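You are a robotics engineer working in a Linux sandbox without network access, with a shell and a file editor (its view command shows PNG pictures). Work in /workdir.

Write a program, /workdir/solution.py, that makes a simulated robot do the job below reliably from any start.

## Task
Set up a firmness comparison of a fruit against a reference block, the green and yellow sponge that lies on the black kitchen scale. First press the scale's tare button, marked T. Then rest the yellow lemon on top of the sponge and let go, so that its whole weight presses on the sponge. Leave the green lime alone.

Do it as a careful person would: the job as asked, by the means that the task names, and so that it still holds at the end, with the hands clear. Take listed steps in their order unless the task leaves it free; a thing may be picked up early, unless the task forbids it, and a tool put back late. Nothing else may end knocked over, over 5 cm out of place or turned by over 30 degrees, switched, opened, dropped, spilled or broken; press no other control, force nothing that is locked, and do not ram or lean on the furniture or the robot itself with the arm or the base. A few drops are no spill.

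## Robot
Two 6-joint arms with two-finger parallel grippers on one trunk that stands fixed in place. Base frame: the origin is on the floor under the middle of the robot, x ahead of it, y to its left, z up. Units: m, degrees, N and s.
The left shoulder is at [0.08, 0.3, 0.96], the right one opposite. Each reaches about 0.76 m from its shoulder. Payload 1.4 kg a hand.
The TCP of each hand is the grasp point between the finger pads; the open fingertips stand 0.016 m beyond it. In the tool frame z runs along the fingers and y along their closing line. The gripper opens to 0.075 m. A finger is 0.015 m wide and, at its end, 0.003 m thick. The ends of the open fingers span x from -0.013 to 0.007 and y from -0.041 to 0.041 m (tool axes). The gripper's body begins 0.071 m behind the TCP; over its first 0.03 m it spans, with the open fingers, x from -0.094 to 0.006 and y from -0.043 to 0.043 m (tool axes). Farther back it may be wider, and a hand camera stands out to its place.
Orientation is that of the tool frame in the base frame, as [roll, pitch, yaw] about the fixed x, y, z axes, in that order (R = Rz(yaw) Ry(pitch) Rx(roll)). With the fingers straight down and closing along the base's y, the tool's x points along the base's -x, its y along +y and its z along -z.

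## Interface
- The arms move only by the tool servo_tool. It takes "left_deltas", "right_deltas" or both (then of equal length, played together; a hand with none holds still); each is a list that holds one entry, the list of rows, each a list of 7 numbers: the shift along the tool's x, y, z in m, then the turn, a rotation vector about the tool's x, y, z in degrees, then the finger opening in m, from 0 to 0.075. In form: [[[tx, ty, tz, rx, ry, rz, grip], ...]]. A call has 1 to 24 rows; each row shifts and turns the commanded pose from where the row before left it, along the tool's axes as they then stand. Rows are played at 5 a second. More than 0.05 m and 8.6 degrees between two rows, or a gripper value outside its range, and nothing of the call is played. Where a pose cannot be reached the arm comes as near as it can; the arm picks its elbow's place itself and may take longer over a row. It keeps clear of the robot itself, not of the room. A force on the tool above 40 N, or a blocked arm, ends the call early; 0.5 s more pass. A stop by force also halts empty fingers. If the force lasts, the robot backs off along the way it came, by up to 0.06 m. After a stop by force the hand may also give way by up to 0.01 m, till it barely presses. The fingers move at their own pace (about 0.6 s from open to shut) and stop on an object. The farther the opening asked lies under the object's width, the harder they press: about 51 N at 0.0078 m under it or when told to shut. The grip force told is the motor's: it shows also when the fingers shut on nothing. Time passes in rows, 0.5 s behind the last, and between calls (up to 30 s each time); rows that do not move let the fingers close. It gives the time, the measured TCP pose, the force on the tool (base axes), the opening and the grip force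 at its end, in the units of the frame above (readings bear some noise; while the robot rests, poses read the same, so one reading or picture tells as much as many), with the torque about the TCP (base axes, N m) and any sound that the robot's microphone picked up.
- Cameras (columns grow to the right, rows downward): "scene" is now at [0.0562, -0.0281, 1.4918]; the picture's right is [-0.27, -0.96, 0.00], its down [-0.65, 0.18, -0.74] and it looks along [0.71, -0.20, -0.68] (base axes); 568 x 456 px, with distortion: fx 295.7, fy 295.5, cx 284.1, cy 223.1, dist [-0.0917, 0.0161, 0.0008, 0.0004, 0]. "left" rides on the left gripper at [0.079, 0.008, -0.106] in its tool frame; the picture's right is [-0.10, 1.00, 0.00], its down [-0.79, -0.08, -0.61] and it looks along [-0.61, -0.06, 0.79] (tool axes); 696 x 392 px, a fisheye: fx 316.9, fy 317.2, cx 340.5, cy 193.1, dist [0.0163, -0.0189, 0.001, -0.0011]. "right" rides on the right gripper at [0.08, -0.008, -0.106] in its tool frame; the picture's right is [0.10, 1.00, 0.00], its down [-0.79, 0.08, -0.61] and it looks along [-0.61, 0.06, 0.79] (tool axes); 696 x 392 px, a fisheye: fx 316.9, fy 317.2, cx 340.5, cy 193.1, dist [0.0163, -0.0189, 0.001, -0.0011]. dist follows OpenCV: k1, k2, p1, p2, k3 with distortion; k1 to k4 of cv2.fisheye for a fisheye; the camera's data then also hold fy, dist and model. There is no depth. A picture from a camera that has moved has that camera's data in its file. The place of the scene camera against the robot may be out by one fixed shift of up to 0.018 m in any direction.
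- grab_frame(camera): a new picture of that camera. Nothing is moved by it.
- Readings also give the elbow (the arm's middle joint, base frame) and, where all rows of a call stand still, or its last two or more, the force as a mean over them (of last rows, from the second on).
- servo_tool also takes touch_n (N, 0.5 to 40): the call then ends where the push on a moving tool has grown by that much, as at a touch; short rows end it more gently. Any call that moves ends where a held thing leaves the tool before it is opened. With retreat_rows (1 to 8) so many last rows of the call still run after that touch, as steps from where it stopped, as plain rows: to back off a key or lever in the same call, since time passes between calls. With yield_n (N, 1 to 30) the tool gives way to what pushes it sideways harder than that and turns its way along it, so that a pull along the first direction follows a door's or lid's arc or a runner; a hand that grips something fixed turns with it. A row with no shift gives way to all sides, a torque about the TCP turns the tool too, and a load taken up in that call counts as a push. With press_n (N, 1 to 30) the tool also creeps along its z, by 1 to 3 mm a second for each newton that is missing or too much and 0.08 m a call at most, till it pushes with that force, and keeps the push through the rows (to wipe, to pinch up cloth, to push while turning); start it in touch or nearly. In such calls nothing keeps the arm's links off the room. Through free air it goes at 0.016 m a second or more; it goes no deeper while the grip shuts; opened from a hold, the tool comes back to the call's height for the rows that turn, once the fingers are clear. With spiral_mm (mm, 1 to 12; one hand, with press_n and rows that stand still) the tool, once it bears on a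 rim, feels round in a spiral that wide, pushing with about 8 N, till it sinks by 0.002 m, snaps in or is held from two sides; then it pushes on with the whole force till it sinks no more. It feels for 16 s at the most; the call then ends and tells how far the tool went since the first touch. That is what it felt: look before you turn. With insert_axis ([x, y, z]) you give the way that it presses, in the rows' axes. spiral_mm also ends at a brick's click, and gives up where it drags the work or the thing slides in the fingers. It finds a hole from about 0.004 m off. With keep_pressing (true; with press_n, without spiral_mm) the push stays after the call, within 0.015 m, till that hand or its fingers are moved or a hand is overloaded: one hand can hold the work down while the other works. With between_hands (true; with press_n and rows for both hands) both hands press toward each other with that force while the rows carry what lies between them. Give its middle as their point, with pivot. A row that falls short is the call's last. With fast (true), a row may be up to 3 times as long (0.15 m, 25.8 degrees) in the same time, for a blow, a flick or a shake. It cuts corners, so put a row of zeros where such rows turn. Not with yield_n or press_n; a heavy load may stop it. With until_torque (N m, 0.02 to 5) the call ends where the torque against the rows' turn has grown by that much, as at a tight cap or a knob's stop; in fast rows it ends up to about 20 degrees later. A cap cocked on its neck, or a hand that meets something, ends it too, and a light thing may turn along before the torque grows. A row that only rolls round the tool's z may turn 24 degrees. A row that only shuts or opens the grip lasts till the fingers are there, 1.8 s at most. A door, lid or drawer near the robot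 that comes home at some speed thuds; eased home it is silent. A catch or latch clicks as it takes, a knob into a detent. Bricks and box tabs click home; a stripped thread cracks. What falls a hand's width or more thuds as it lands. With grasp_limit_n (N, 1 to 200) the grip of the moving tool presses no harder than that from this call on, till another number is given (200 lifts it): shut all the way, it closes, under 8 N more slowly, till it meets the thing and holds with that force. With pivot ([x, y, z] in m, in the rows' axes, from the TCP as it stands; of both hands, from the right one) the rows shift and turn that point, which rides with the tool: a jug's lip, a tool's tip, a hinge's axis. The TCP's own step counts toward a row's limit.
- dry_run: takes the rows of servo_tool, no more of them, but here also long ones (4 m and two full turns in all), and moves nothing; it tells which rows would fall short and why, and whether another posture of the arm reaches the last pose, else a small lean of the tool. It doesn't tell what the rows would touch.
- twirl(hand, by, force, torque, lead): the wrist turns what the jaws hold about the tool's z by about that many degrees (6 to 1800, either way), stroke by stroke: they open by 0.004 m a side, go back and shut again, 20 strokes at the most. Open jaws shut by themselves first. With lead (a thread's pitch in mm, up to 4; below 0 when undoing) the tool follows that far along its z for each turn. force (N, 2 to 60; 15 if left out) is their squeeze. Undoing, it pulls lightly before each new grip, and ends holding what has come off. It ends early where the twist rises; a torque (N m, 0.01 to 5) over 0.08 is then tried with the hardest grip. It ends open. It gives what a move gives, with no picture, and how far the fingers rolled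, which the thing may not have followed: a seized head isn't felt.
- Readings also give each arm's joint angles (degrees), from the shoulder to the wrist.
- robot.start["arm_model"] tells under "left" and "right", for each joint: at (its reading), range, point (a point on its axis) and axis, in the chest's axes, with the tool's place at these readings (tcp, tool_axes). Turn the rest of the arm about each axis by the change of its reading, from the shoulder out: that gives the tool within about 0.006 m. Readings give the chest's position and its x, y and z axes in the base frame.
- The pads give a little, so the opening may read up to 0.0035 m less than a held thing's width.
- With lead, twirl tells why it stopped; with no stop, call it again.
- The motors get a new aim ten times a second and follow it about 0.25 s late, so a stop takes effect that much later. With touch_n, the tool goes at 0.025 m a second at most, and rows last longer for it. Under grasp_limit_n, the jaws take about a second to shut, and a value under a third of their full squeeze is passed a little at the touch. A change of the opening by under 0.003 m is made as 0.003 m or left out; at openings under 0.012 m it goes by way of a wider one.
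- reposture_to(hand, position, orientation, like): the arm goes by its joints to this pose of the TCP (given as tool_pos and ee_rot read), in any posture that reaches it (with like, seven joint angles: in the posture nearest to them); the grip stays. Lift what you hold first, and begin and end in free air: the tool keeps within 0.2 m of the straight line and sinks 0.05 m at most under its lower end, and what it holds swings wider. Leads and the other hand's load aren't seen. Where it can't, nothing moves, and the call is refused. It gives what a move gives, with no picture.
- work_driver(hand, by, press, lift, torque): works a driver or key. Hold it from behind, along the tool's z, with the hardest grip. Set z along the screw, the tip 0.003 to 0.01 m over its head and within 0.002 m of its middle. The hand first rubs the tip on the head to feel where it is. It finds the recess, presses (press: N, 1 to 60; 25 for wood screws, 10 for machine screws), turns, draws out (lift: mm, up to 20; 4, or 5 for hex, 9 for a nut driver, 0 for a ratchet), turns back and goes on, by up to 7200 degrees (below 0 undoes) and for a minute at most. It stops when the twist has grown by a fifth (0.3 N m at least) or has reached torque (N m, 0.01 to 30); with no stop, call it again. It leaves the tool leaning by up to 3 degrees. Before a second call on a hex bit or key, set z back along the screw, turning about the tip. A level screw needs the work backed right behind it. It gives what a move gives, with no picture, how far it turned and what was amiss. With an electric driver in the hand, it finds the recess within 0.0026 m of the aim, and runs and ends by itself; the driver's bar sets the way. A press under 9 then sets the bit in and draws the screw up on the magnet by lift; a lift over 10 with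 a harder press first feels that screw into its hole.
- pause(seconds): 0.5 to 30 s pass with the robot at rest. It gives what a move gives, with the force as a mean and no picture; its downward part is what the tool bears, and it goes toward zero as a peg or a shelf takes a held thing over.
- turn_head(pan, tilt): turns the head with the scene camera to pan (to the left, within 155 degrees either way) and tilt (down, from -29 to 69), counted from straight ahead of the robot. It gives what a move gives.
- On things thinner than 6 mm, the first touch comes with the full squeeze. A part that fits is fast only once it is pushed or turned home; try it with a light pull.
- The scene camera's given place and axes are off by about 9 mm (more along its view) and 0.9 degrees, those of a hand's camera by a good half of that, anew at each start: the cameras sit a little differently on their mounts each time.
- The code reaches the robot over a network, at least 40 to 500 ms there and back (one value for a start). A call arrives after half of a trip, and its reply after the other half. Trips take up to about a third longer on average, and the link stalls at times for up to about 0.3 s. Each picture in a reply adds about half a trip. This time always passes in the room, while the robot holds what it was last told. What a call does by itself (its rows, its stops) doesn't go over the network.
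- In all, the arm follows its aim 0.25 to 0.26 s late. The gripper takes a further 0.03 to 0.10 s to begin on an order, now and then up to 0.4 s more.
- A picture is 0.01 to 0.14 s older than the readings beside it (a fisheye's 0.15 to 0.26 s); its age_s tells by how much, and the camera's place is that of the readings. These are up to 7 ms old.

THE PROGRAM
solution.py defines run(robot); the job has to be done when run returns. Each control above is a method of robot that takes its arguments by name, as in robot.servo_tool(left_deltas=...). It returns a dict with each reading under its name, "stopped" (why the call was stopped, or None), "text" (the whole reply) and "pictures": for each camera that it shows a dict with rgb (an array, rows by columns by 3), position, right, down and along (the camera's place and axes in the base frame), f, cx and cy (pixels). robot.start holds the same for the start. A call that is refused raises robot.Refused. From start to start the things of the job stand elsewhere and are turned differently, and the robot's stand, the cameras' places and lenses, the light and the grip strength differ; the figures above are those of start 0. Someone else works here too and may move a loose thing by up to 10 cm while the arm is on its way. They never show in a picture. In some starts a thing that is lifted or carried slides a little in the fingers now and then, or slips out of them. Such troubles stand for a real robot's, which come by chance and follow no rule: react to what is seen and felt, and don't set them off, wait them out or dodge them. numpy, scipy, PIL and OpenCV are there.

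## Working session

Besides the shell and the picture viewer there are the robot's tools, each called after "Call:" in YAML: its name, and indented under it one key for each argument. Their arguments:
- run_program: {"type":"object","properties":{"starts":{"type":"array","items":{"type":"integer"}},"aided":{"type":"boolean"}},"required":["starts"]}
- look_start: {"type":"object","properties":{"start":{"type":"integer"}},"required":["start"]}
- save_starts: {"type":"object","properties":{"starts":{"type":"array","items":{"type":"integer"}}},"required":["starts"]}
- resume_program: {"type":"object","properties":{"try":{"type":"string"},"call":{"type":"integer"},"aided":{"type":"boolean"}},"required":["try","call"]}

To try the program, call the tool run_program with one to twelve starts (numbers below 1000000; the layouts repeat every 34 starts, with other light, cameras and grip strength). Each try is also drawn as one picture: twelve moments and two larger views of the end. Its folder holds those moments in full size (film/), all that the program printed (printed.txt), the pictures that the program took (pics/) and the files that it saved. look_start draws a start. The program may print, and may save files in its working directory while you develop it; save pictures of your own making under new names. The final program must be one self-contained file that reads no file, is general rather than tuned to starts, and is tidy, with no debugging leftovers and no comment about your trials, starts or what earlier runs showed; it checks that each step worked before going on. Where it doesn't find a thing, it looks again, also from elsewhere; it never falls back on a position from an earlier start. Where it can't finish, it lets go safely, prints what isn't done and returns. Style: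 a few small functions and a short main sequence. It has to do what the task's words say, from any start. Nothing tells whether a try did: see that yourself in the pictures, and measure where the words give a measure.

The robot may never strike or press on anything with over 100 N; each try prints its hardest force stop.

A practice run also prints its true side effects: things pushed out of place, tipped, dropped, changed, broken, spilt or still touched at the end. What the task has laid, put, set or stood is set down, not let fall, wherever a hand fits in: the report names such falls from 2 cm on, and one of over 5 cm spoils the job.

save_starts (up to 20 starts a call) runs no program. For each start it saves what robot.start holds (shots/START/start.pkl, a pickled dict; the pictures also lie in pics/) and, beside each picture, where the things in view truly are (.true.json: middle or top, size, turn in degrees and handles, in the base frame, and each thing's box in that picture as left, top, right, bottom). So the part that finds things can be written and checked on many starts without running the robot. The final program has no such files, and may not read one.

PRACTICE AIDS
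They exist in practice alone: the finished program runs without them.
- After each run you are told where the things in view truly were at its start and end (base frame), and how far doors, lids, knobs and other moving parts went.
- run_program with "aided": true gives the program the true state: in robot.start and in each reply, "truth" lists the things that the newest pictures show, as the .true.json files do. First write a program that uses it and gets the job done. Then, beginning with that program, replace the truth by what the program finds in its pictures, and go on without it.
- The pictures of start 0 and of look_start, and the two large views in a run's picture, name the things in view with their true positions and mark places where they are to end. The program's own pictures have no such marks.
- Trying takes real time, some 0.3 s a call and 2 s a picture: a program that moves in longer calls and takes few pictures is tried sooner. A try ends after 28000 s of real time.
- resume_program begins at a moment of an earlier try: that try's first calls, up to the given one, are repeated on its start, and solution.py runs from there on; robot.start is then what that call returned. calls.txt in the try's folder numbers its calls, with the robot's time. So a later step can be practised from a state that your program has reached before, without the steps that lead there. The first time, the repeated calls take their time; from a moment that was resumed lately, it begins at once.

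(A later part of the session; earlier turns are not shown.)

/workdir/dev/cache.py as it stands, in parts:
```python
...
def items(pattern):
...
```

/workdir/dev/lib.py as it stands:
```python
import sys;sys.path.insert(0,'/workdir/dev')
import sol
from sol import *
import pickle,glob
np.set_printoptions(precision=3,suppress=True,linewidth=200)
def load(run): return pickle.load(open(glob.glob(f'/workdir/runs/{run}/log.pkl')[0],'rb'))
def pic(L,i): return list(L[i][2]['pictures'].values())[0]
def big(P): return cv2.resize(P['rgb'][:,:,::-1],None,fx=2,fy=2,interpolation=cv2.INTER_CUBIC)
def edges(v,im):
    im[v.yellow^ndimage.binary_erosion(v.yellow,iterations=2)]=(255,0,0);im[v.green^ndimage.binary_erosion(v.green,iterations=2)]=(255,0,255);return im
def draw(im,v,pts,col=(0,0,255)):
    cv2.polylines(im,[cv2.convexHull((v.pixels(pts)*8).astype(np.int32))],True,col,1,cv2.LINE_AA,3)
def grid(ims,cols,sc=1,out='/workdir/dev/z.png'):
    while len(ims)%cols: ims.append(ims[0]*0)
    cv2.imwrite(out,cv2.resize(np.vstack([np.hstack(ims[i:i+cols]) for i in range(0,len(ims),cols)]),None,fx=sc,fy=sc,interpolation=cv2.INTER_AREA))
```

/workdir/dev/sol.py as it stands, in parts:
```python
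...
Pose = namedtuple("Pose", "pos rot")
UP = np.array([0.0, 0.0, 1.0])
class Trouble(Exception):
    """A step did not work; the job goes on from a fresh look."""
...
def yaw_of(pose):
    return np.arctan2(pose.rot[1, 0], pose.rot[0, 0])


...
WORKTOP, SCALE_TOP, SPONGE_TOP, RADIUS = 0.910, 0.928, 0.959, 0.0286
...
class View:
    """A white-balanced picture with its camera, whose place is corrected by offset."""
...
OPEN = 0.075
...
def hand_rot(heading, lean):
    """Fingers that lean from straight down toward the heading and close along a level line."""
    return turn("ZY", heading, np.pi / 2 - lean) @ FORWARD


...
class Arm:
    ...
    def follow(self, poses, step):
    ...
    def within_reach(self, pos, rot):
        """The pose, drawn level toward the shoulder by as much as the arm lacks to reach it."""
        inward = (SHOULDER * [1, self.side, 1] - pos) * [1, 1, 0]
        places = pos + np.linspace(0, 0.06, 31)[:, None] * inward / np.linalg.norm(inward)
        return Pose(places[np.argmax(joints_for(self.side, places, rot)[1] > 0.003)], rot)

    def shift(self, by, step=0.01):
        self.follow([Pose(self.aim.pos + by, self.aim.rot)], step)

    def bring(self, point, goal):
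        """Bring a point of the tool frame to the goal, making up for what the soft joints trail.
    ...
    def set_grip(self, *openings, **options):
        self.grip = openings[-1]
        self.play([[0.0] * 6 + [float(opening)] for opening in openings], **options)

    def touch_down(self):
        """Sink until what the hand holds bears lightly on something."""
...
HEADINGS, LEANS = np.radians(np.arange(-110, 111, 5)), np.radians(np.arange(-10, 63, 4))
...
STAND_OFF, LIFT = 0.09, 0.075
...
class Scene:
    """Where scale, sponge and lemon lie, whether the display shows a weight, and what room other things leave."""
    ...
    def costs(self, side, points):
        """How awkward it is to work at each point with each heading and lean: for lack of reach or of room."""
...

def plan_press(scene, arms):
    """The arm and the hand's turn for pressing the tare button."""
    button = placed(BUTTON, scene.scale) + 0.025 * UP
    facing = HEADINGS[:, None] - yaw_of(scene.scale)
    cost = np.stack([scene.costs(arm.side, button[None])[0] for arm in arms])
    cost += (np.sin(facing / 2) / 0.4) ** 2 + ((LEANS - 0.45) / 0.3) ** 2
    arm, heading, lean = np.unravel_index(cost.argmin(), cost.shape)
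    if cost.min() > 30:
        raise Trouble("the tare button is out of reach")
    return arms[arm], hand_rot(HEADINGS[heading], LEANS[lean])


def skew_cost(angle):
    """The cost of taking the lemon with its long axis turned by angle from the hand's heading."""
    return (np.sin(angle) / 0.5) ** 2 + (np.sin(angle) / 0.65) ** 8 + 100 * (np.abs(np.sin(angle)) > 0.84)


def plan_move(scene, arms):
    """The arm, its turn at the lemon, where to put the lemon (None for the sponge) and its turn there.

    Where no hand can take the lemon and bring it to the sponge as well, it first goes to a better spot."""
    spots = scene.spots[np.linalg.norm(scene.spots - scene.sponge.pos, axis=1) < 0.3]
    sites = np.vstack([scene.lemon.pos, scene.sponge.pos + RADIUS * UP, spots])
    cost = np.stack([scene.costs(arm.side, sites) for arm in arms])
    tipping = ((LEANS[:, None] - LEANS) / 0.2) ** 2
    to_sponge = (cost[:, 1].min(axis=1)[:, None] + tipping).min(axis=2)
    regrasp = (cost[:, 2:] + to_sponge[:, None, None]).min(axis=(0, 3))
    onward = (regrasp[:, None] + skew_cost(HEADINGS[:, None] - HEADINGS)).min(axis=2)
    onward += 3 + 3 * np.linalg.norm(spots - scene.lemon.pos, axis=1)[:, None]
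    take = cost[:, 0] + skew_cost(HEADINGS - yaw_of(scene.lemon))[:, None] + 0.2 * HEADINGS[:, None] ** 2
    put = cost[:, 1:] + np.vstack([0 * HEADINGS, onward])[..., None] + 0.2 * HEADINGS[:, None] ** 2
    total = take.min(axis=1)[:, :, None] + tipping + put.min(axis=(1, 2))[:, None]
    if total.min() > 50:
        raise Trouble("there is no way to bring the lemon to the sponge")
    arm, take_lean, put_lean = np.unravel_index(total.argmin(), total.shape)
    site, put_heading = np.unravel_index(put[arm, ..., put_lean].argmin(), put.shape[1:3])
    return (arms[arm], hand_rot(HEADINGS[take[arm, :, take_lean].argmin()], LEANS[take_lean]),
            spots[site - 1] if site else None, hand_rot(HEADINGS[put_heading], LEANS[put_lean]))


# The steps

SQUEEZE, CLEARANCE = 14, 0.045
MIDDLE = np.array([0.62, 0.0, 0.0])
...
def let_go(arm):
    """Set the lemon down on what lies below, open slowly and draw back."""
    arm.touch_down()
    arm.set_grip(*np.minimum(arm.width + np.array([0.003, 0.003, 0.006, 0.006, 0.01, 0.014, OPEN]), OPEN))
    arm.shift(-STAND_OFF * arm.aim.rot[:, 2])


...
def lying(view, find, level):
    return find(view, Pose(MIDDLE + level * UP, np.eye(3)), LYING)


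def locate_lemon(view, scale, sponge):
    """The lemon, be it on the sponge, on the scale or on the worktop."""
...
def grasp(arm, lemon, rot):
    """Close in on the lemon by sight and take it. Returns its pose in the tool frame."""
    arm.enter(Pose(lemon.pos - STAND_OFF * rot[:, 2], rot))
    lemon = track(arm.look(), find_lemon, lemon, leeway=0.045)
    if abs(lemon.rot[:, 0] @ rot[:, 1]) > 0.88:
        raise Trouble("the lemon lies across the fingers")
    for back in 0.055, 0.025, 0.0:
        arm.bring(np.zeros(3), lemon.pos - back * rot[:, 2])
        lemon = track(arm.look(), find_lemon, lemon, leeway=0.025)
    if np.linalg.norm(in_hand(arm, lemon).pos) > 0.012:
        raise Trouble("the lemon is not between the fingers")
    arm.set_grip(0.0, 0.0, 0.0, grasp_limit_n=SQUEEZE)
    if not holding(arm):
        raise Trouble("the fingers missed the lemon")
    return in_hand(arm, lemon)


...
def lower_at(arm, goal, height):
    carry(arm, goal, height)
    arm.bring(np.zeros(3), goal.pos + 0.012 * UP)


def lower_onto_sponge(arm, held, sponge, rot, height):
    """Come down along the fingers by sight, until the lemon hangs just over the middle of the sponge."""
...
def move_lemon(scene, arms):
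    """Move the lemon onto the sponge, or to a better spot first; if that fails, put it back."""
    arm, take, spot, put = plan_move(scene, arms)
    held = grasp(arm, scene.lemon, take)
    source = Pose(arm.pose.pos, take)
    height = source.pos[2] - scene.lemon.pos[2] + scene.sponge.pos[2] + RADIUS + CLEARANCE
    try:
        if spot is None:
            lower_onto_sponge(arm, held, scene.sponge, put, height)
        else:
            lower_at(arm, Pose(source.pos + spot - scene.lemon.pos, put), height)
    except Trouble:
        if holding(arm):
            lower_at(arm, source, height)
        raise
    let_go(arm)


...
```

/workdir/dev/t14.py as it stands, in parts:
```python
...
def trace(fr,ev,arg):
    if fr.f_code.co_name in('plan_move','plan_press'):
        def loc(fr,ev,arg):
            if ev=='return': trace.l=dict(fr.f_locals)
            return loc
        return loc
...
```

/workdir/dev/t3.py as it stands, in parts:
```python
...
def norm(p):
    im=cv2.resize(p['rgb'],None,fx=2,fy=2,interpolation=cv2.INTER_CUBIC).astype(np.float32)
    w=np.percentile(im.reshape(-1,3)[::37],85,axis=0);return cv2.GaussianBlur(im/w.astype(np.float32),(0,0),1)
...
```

View /workdir/runs/025_start39/film.png

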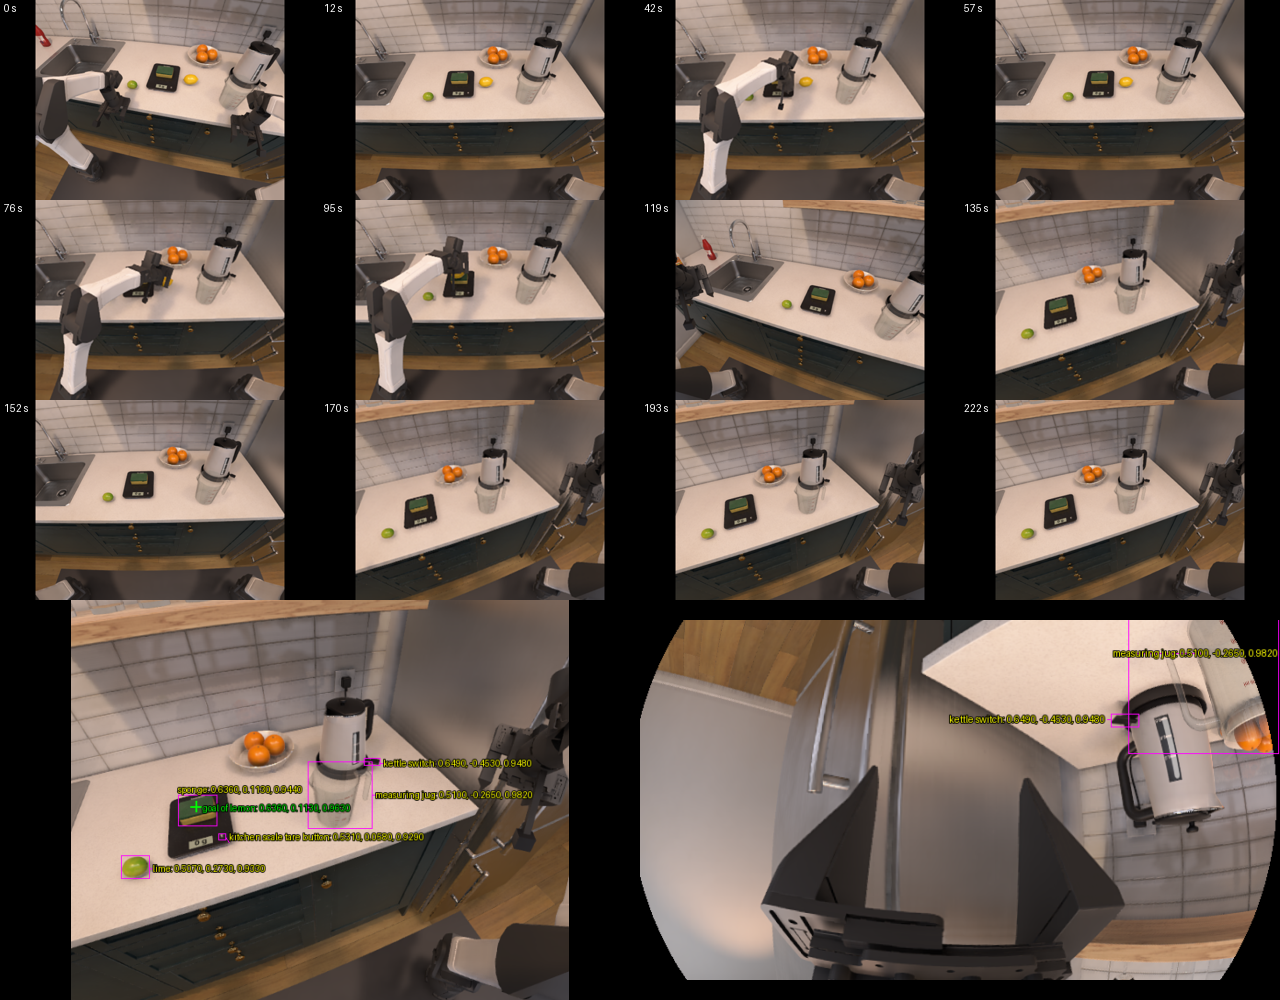

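```bash
cd /workdir/dev; cat > t51.py <<'E'
from lib import *
L=load('025_start39')
ims=[cv2.putText(pic(L,i)['rgb'][:,:,::-1].copy(),str(i),(5,25),0,0.8,(0,0,255),2) for i in (41,44,47,49,53,57)]
grid(ims,2,1)
for i in range(59,64): print(i,L[i][0],{k:(v if not k.endswith('deltas') else [round(r[6],4) for r in v[0]][:8]) for k,v in L[i][1].items()},L[i][2].get('left_width'),L[i][2].get('heard'))
E
python t51.py
cat > t52.py <<'E'
from lib import *
import re,os
# per grasp: planned skew, last seen skew, grip width, opening after release
for f in sorted(glob.glob('/workdir/runs/02[2-9]*/trace.txt')):
    run=f.split('/')[-2];L=load(run);T=open(f).read().split('\n')
    out=[]
    for j,l in enumerate(T):
        m=re.match(r'(\d+) plan_move (\w+) \((-?\d+), (-?\d+)\) (None|\[.*?\]) \((-?\d+), (-?\d+)\)',l)
        if not m: continue
        h=m[2];i0=int(m[1]);hd=int(m[3])
        yaws=[]
        for l2 in T[j+1:]:
            if 'plan_move' in l2 or 'in_hand' in l2: break
            mm=re.match(r'\d+ find_lemon \[.*?\] \[(.*?)\]',l2)
            if mm: yaws.append(float(mm[1].split()[2]))
        w=None;o=None
        for n,k,r in L[i0+1:]:
            if k.get('camera')=='scene':break
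            if w is None and 'grasp_limit_n' in k: w=r[h+'_width']
            elif w and h+'_deltas' in k and k[h+'_deltas'][0][-1][6]>0.07 and o is None: o=r[h+'_width']
        sk=[int((y-hd+90)%180-90) for y in yaws]
        if w is None or w>0.060 or (o and o<0.074): print(run,i0,h,'hd',hd,'lean',m[4],'spot' if m[5]!='None' else '','skew',sk,'w',w,'open',o)
E
python t52.py
```

```text
59 servo_tool {'left_deltas': [0.0]} 0.0695 None
60 servo_tool {'left_deltas': [0.0, 0.0, 0.0, 0.0, 0.0, 0.0, 0.0, 0.0], 'press_n': 2, 'insert_axis': [0.8090169943749473, 0.0, 0.5877852522924731]} 0.0695 None
61 servo_tool {'left_deltas': [0.0725, 0.0725, 0.075, 0.075, 0.075, 0.075, 0.075]} 0.0725 None
62 servo_tool {'left_deltas': [np.float64(0.075), np.float64(0.075), np.float64(0.075), np.float64(0.075), np.float64(0.075), np.float64(0.075), np.float64(0.075), np.float64(0.075)]} 0.0725 click
63 servo_tool {'left_deltas': [np.float64(0.075), np.float64(0.075), np.float64(0.075), np.float64(0.075), np.float64(0.075), np.float64(0.075), np.float64(0.075), np.float64(0.075)]} 0.0725 thud, thud, thud
022_start25 36 right hd -35 lean 46  skew [-27, -26, -25, 29] w 0.0593 open 0.0729
022_start27 68 left hd 20 lean 62  skew [35, 36, 36, 37] w 0.0613 open 0.075
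022_start29 34 left hd -60 lean 50  skew [-32, -33, -31, 40] w 0.0601 open 0.0741
023_start34 35 left hd -60 lean 50  skew [-27, -26, -25, 47] w 0.0595 open 0.0726
023_start37 36 right hd 20 lean 34 spot skew [45, 46, 46, 50] w 0.0634 open 0.0736
023_start37 66 left hd 0 lean 50  skew [35, 37, 31, -42] w 0.0597 open 0.0736
023_start39 36 left hd -30 lean 50  skew [-48, -49, -51, 59] w 0.0655 open 0.0745
023_start43 34 left hd 5 lean 50  skew [32, 33, 27, -46] w 0.0599 open 0.0738
025_start25 38 right hd -35 lean 46  skew [-28, -27, -24, 28] w 0.0589 open 0.0725
025_start39 37 left hd -30 lean 54  skew [-49, -50, -65, -70] w 0.0698 open 0.0725
025_start6 38 right hd -45 lean 46 spot skew [-54, -56, -58, -66] w 0.0668 open 0.0728
025_start68 43 left hd -60 lean 50  skew [-28, -28, -26, -46] w 0.0596 open 0.0729
```

View /workdir/dev/z.png

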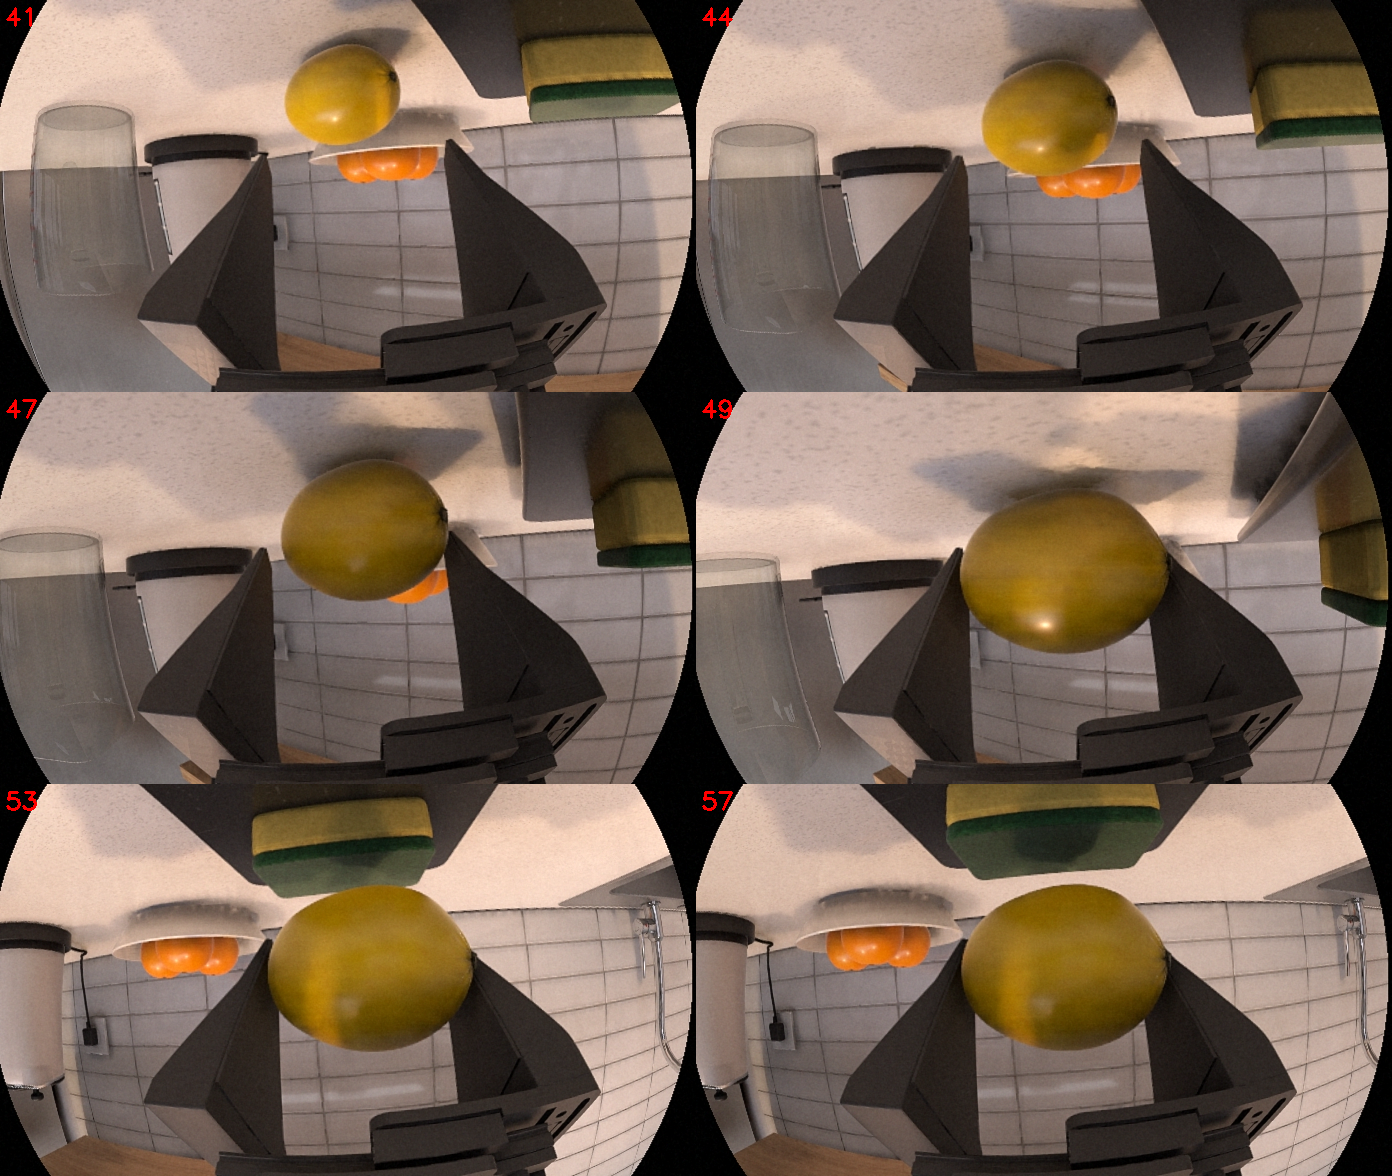

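```bash
cd /workdir/dev; cp sol.py sol_v5.py; python - <<'E'
s=open('sol.py').read()
a=s.index('def plan_move(scene, arms):'); b=s.index('# The steps')
s=s[:a]+'''def cheapest(cost):
    """The index and the hand's turn for the least of costs that are laid out by index, heading and lean."""
    index, heading, lean = np.unravel_index(cost.argmin(), cost.shape)
    return index, hand_rot(HEADINGS[heading], LEANS[lean])


def plan_move(scene, arms):
    """The arm, its turns at the lemon and over the sponge, and the pose at a spot where the lemon is easier to take.

    There is no turn over the sponge if the lemon should go to that spot first."""
    spots = np.vstack([scene.lemon.pos, scene.spots[np.linalg.norm(scene.spots - scene.sponge.pos, axis=1) < 0.3]])
    cost = np.stack([scene.costs(arm.side, np.vstack([scene.sponge.pos + RADIUS * UP, spots])) for arm in arms])
    tipping = ((LEANS[:, None] - LEANS) / 0.2) ** 2
    to_sponge = (cost[:, 0].min(axis=1)[:, None] + tipping).min(axis=2)
    regrasp = (cost[:, 1:] + to_sponge[:, None, None]).min(axis=(0, 3))
    regrasp += 3 + 3 * np.linalg.norm(spots - scene.lemon.pos, axis=1)[:, None]
    plans = []
    for arm, sites in zip(arms, cost + 0.2 * HEADINGS[:, None] ** 2):
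        for lean, take in enumerate(sites[1].T + skew_cost(yaw_of(scene.lemon) - HEADINGS)):
            heading = HEADINGS[take.argmin()]
            skew = yaw_of(scene.lemon) - heading
            onward = (regrasp[:, None] + skew_cost(HEADINGS[:, None] + skew - HEADINGS)).min(axis=2)
            direct = sites[:1] + tipping[lean] + 20 * (abs(np.sin(skew)) > 0.65)
            detour = sites[1:] + tipping[lean] + onward[..., None]
            plans.append((take.min() + min(direct.min(), detour.min()), arm, hand_rot(heading, LEANS[lean]), direct, detour))
    total, arm, take, direct, detour = min(plans, key=lambda plan: plan[0])
    if total > 50:
        raise Trouble("there is no way to bring the lemon to the sponge")
    spot, rot = cheapest(detour)
    return arm, take, cheapest(direct)[1] if direct.min() < detour.min() else None, Pose(spots[spot], rot)


'''+s[b:]
# move cheapest before plan_press and use it there
a=s.index('def cheapest(cost):'); b=s.index('def plan_move(scene, arms):')
ch=s[a:b]; s=s[:a]+s[b:]
s=s.replace('def plan_press(scene, arms):',ch+'def plan_press(scene, arms):')
old='''    arm, heading, lean = np.unravel_index(cost.argmin(), cost.shape)
    if cost.min() > 30:
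        raise Trouble("the tare button is out of reach")
    return arms[arm], hand_rot(HEADINGS[heading], LEANS[lean])
'''
new='''    if cost.min() > 30:
        raise Trouble("the tare button is out of reach")
    arm, rot = cheapest(cost)
    return arms[arm], rot
'''
assert old in s; s=s.replace(old,new)
old='''    """Set the lemon down on what lies below, open slowly and draw back."""
    arm.touch_down()
    arm.set_grip(*np.minimum(arm.width + np.array([0.003, 0.003, 0.006, 0.006, 0.01, 0.014, OPEN]), OPEN))
    arm.shift(-STAND_OFF * arm.aim.rot[:, 2])
'''
new='''    """Set the lemon down on what lies below, open slowly, rise off its sides and draw back."""
    arm.touch_down()
    openings = arm.width + np.array([0.003, 0.003, 0.006, 0.006, 0.01, 0.014])
    arm.set_grip(*openings[openings < OPEN - 0.004], OPEN, OPEN)
    arm.follow([arm.within_reach(arm.aim.pos + 0.025 * UP, arm.aim.rot)], step=0.004)
    arm.shift(-0.06 * arm.aim.rot[:, 2])
'''
assert old in s; s=s.replace(old,new)
old='''    if abs(lemon.rot[:, 0] @ rot[:, 1]) > 0.88:
        raise Trouble("the lemon lies across the fingers")
    for back in 0.055, 0.025, 0.0:
        arm.bring(np.zeros(3), lemon.pos - back * rot[:, 2])
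'''
new='''    _, across, along = lemon.rot[:, 0] @ rot
    if abs(across) > 0.88:
        raise Trouble("the lemon lies across the fingers")
    aside = 0.005 * across ** 3 * np.sign(along)  # room for the near end of a slanting lemon
    for ahead in 0.055, 0.025, 0.0:
        arm.bring(np.array([0.0, aside, ahead]), lemon.pos)
'''
assert old in s; s=s.replace(old,new)
old='''    """Move the lemon onto the sponge, or to a better spot first; if that fails, put it back."""
    arm, take, spot, put = plan_move(scene, arms)
'''
new='''    """Move the lemon onto the sponge; if that fails, put it back.

    It goes to a better spot first if the hand cannot get there, or if the grip is too wide to open clear of it."""
    arm, take, put, spot = plan_move(scene, arms)
'''
assert old in s; s=s.replace(old,new)
old='''        if spot is None:
            lower_onto_sponge(arm, held, scene.sponge, put, height)
        else:
            lower_at(arm, Pose(source.pos + spot - scene.lemon.pos, put), height)
'''
new='''        if put is None or arm.width > WIDEST:
            lower_at(arm, Pose(source.pos + spot.pos - scene.lemon.pos, spot.rot), height)
        else:
            lower_onto_sponge(arm, held, scene.sponge, put, height)
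'''
assert old in s; s=s.replace(old,new)
s=s.replace("SQUEEZE, CLEARANCE = 14, 0.045","SQUEEZE, CLEARANCE, WIDEST = 14, 0.045, 0.064")
open('sol.py','w').write(s)
E
cat t48.py; cat cache.py | head -40; ls ../runs | sed 's/_start.*//' | uniq -c | tail -12
```

```text
# spare reach and costs of the first plans
from lib import *
import re
vec=lambda l:np.array(re.search(r'\[(.*?)\]',l)[1].split(),float)/1000
out=[]
for f in sorted(glob.glob('/workdir/runs/0[12][23]*/trace.txt')):
    T=open(f).read().split('\n')
    k=[i for i,l in enumerate(T) if 'plan_move' in l][0]
    side=1 if T[k].split()[2]=='left' else -1
    (h,l),(h2,l2)=np.radians(np.array(re.findall(r'\((-?\d+), (-?\d+)\)',T[k]),float))
    sp=vec([x for x in T[:k] if 'find_sponge' in x][-1])+RADIUS*UP
    out.append((round(1000*float(joints_for(side,vec(T[k-1]),hand_rot(h,l))[1])),round(1000*float(joints_for(side,sp,hand_rot(h2,l2))[1])) if 'None' in T[k] else 99,f.split('/')[-2]))
print(sorted(out)[:10]);print(sorted(out,key=lambda o:o[1])[:10])
# index of (run, log index, finder, guess, result) from the traces
from lib import *
import re
def items(pattern):
    out=[]
    for d in sorted(glob.glob('/workdir/runs/'+pattern)):
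        try: tr=open(d+'/trace.txt').read().split('\n')
        except: continue
        for l in tr:
            m=re.match(r'(\d+) (find_\w+) (None|\[(.*?)\] \[(.*?)\]) (\S*)',l)
            if m:
                p=None if m[3]=='None' else Pose(np.array(m[4].split(),float)/1000,Rotation.from_euler('xyz',np.array(m[5].split(),float),degrees=True).as_matrix())
                out.append((d.split('/')[-1],int(m[1]),m[2],p,float(m[6] or 0)))
    return out
      1 014
      1 015
      1 016
      1 017
      1 018
      1 019
      1 020
      1 021
     12 022
     12 023
     10 024
      6 025
```

```bash
cd /workdir/dev; cat > t53.py <<'E'
from lib import *
import sol_v5 as old, os, time
from multiprocessing import Pool
class A:
    def __init__(s,n,side): s.name,s.side=n,side
hl=lambda R:None if R is None else (round(np.degrees(np.arctan2(-R[0,1],R[1,1]))),round(np.degrees(np.arcsin(-R[2,0]))))
def one(run):
    L=pickle.load(open(run+'/log.pkl','rb'))
    I=[i for i,(n,k,r) in enumerate(L) if k.get('camera')=='scene']
    v=View(pic(L,I[0]),np.zeros(3))
    sc=lying(v,find_scale,SCALE_TOP);sp=lying(v,find_sponge,SPONGE_TOP);le=sc and sp and locate_lemon(v,sc,sp)
    if not le: return run+' none'
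    S=Scene(v,sc,sp,le,False);arms=[A('left',1),A('right',-1)]
    t=time.process_time()
    try: a,take,put,spot=plan_move(S,arms)
    except Trouble as e: return run+' '+str(e)
    t=time.process_time()-t
    o=old.plan_move(S,arms)
    sk=round((np.degrees(yaw_of(le))-hl(take)[0]+90)%180-90)
    return f"{int(run.split('start')[1])%34:2d} {run[-14:]:14s} lemon {(le.pos[:2]*1000).round()} yaw {np.degrees(yaw_of(le))%180:.0f} {a.name} take {hl(take)} skew {sk} put {hl(put)} spot {(spot.pos[:2]*1000).round()} {hl(spot.rot)} {t:.1f}s"+('' if (o[0].name,hl(o[1]),hl(o[3]))==(a.name,hl(take),hl(put)) else f" | old {o[0].name} {hl(o[1])} {None if o[2] is None else (o[2][:2]*1000).round()} {hl(o[3])}")
runs={}
for r in sorted(glob.glob('/workdir/runs/*')):
    if os.path.exists(r+'/log.pkl') and int(r.split('/')[-1][:3])>=int(sys.argv[1]): runs.setdefault(int(r.split('start')[1])%34,[]).append(r)
sel=[r for k in sorted(runs) for r in (runs[k][-3:] if k in (3,5,6) else runs[k][-1:])]
with Pool(4) as p:
    for l in p.map(one,sel): print(l)
print(set(range(34))-set(runs))
E
nproc; python t53.py 1 2>&1 | tail -50
```

```text
2
 0 /025_start8092 lemon [523. -55.] yaw 90 left take (-65, 46) skew -25 put (0, 50) spot [523. -55.] (-5, 46) 0.5s
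 1 /024_start3027 lemon [ 437. -104.] yaw 97 left take (-80, 46) skew -3 put (0, 50) spot [520. -90.] (-20, 46) 0.2s
 2 uns/022_start2 lemon [632. -17.] yaw 166 left take (-20, 54) skew 6 put (0, 54) spot [550. -50.] (-10, 50) 0.2s
 3 uns/011_start3 lemon [567. -75.] yaw 67 right take (20, 34) skew 47 put None spot [490. -50.] (40, 34) 0.5s | old right (20, 34) [520. -50.] (0, 34)
 3 uns/012_start3 lemon [567. -75.] yaw 62 right take (15, 34) skew 47 put None spot [490. -50.] (40, 34) 0.5s | old right (15, 34) [520. -50.] (0, 34)
 3 ns/023_start37 lemon [578. -95.] yaw 64 right take (20, 34) skew 44 put None spot [490. -50.] (50, 34) 0.5s | old right (20, 34) [520. -90.] (-10, 34)
 4 uns/013_start4 lemon [534.  17.] yaw 3 left take (-25, 42) skew 28 put (-5, 46) spot [520. -10.] (-10, 42) 0.2s
 5 uns/012_start5 lemon [626. -42.] yaw 101 left take (-30, 54) skew -49 put None spot [520. -50.] (0, 50) 0.5s | old left (-30, 54) None (-5, 54)
 5 ns/023_start39 lemon [626. -31.] yaw 102 left take (-30, 54) skew -48 put None spot [550. -50.] (-5, 50) 0.5s | old left (-30, 54) None (0, 54)
 5 ns/025_start39 lemon [626. -31.] yaw 102 left take (-30, 54) skew -48 put None spot [550. -50.] (-5, 50) 0.4s | old left (-30, 54) None (0, 54)
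 6 uns/013_start6 lemon [ 536. -166.] yaw 84 right take (-45, 46) skew -51 put None spot [ 520. -130.] (5, 46) 0.4s | old left (-55, 54) None (0, 54)
 6 uns/025_start6 lemon [ 536. -166.] yaw 83 right take (-45, 46) skew -52 put None spot [ 520. -130.] (5, 46) 0.4s | old left (-55, 54) None (0, 54)
 7 /024_start7079 lemon [ 605. -146.] yaw 128 right take (-30, 50) skew -22 put (15, 58) spot [ 520. -130.] (-15, 50) 0.7s
 8 /024_start2014 lemon [563. -17.] yaw 9 left take (-10, 46) skew 19 put (0, 46) spot [490. -10.] (-5, 46) 0.2s
 9 ns/023_start43 lemon [564. -22.] yaw 40 left take (5, 50) skew 35 put (0, 50) spot [564. -22.] (-40, 50) 0.3s
10 ns/019_start10 lemon [592. 115.] yaw 173 left take (-5, 42) skew -2 put (0, 42) spot [592. 115.] (-5, 42) 0.5s
11 ns/013_start11 lemon [ 480. -140.] yaw 56 right take (55, 26) skew 1 put None spot [ 480. -140.] (-30, 26) 0.4s | old right (50, 30) [ 490. -130.] (-30, 30)
12 ns/013_start12 lemon [ 455. -106.] yaw 75 left take (-95, 50) skew -10 put (0, 54) spot [ 455. -106.] (0, 50) 0.3s
13 ns/023_start47 lemon [ 549. -225.] yaw 136 right take (-45, 46) skew 1 put (15, 50) spot [ 549. -225.] (25, 46) 0.4s
14 /024_start6066 lemon [ 573. -166.] yaw 143 right take (-35, 46) skew -2 put None spot [520. -90.] (-15, 46) 0.2s | old right (-35, 46) [520. -90.] (-20, 46)
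15 /024_start1001 lemon [ 438. -188.] yaw 113 left take (-65, 50) skew -2 put (-25, 54) spot [ 438. -188.] (-30, 50) 0.6s
16 ns/013_start16 lemon [ 540. -141.] yaw 10 right take (10, 50) skew 0 put (30, 58) spot [ 460. -130.] (-15, 50) 0.5s
17 ns/022_start17 lemon [579.  20.] yaw 130 left take (-45, 42) skew -5 put (0, 42) spot [579.  20.] (-15, 42) 0.4s
18 ns/013_start18 lemon [486. -67.] yaw 137 left take (-40, 50) skew -3 put (0, 50) spot [486. -67.] (0, 50) 0.6s
19 ns/022_start19 lemon [ 478. -100.] yaw 124 left take (-55, 46) skew -1 put (0, 46) spot [ 478. -100.] (-40, 46) 0.5s
20 ns/022_start20 lemon [ 512. -164.] yaw 9 right take (10, 50) skew -1 put (15, 50) spot [ 512. -164.] (10, 50) 0.4s
21 ns/025_start55 lemon [ 511. -133.] yaw 56 right take (40, 50) skew 16 put (40, 58) spot [ 511. -133.] (-40, 46) 0.3s
22 ns/023_start56 lemon [ 498. -229.] yaw 40 right take (40, 50) skew 0 put (35, 54) spot [ 498. -229.] (0, 50) 0.5s
23 ns/022_start23 lemon [ 434. -126.] yaw 63 right take (60, 50) skew 3 put (30, 58) spot [ 490. -130.] (-30, 50) 0.5s
24 ns/022_start24 lemon [ 487. -107.] yaw 179 left take (-5, 50) skew 4 put (0, 50) spot [ 487. -107.] (-20, 50) 0.4s
25 ns/025_start25 lemon [ 546. -142.] yaw 120 right take (-40, 46) skew -20 put (20, 50) spot [ 546. -142.] (0, 46) 0.4s
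26 ns/023_start60 lemon [ 449. -224.] yaw 80 right take (70, 50) skew 10 put (20, 62) spot [ 449. -224.] (0, 50) 0.4s
27 /024_start9105 lemon [ 565. -232.] yaw 38 right take (10, 50) skew 28 put (35, 62) spot [ 490. -130.] (-40, 50) 0.5s
28 /024_start4040 lemon [ 543. -175.] yaw 26 right take (15, 42) skew 11 put None spot [490. -90.] (-10, 42) 0.3s | old right (15, 42) [490. -90.] (0, 42)
29 ns/022_start29 lemon [ 541. -131.] yaw 89 left take (-60, 54) skew -31 put (-15, 62) spot [ 490. -130.] (-15, 50) 0.5s
30 ns/022_start30 lemon [464.   3.] yaw 156 left take (-40, 50) skew 16 put (0, 54) spot [520. -10.] (0, 46) 0.3s
31 ns/022_start31 lemon [444. -73.] yaw 106 left take (-75, 46) skew 1 put (-10, 50) spot [ 460. -130.] (-15, 46) 0.3s
32 ns/023_start66 lemon [ 588. -215.] yaw 130 right take (-45, 50) skew -5 put (10, 62) spot [ 588. -215.] (-25, 50) 0.4s
33 ns/023_start67 lemon [460. -59.] yaw 82 left take (-90, 42) skew -8 put (0, 42) spot [460. -59.] (0, 42) 0.5s
set()
```

```bash
cd /workdir; sed -i 's/    for n in .find_scale find_sponge/    for n in '"'"'find_scale find_sponge/' dev/log_wrap.py; cat dev/sol.py dev/log_wrap.py > solution.py; python -c "import ast;ast.parse(open('solution.py').read())"; grep -n "for n in" dev/log_wrap.py
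```

```text
43:    for n in 'find_scale find_sponge find_lemon shows_zero shows_weight plan_press plan_move lens_shift in_hand'.split():
```

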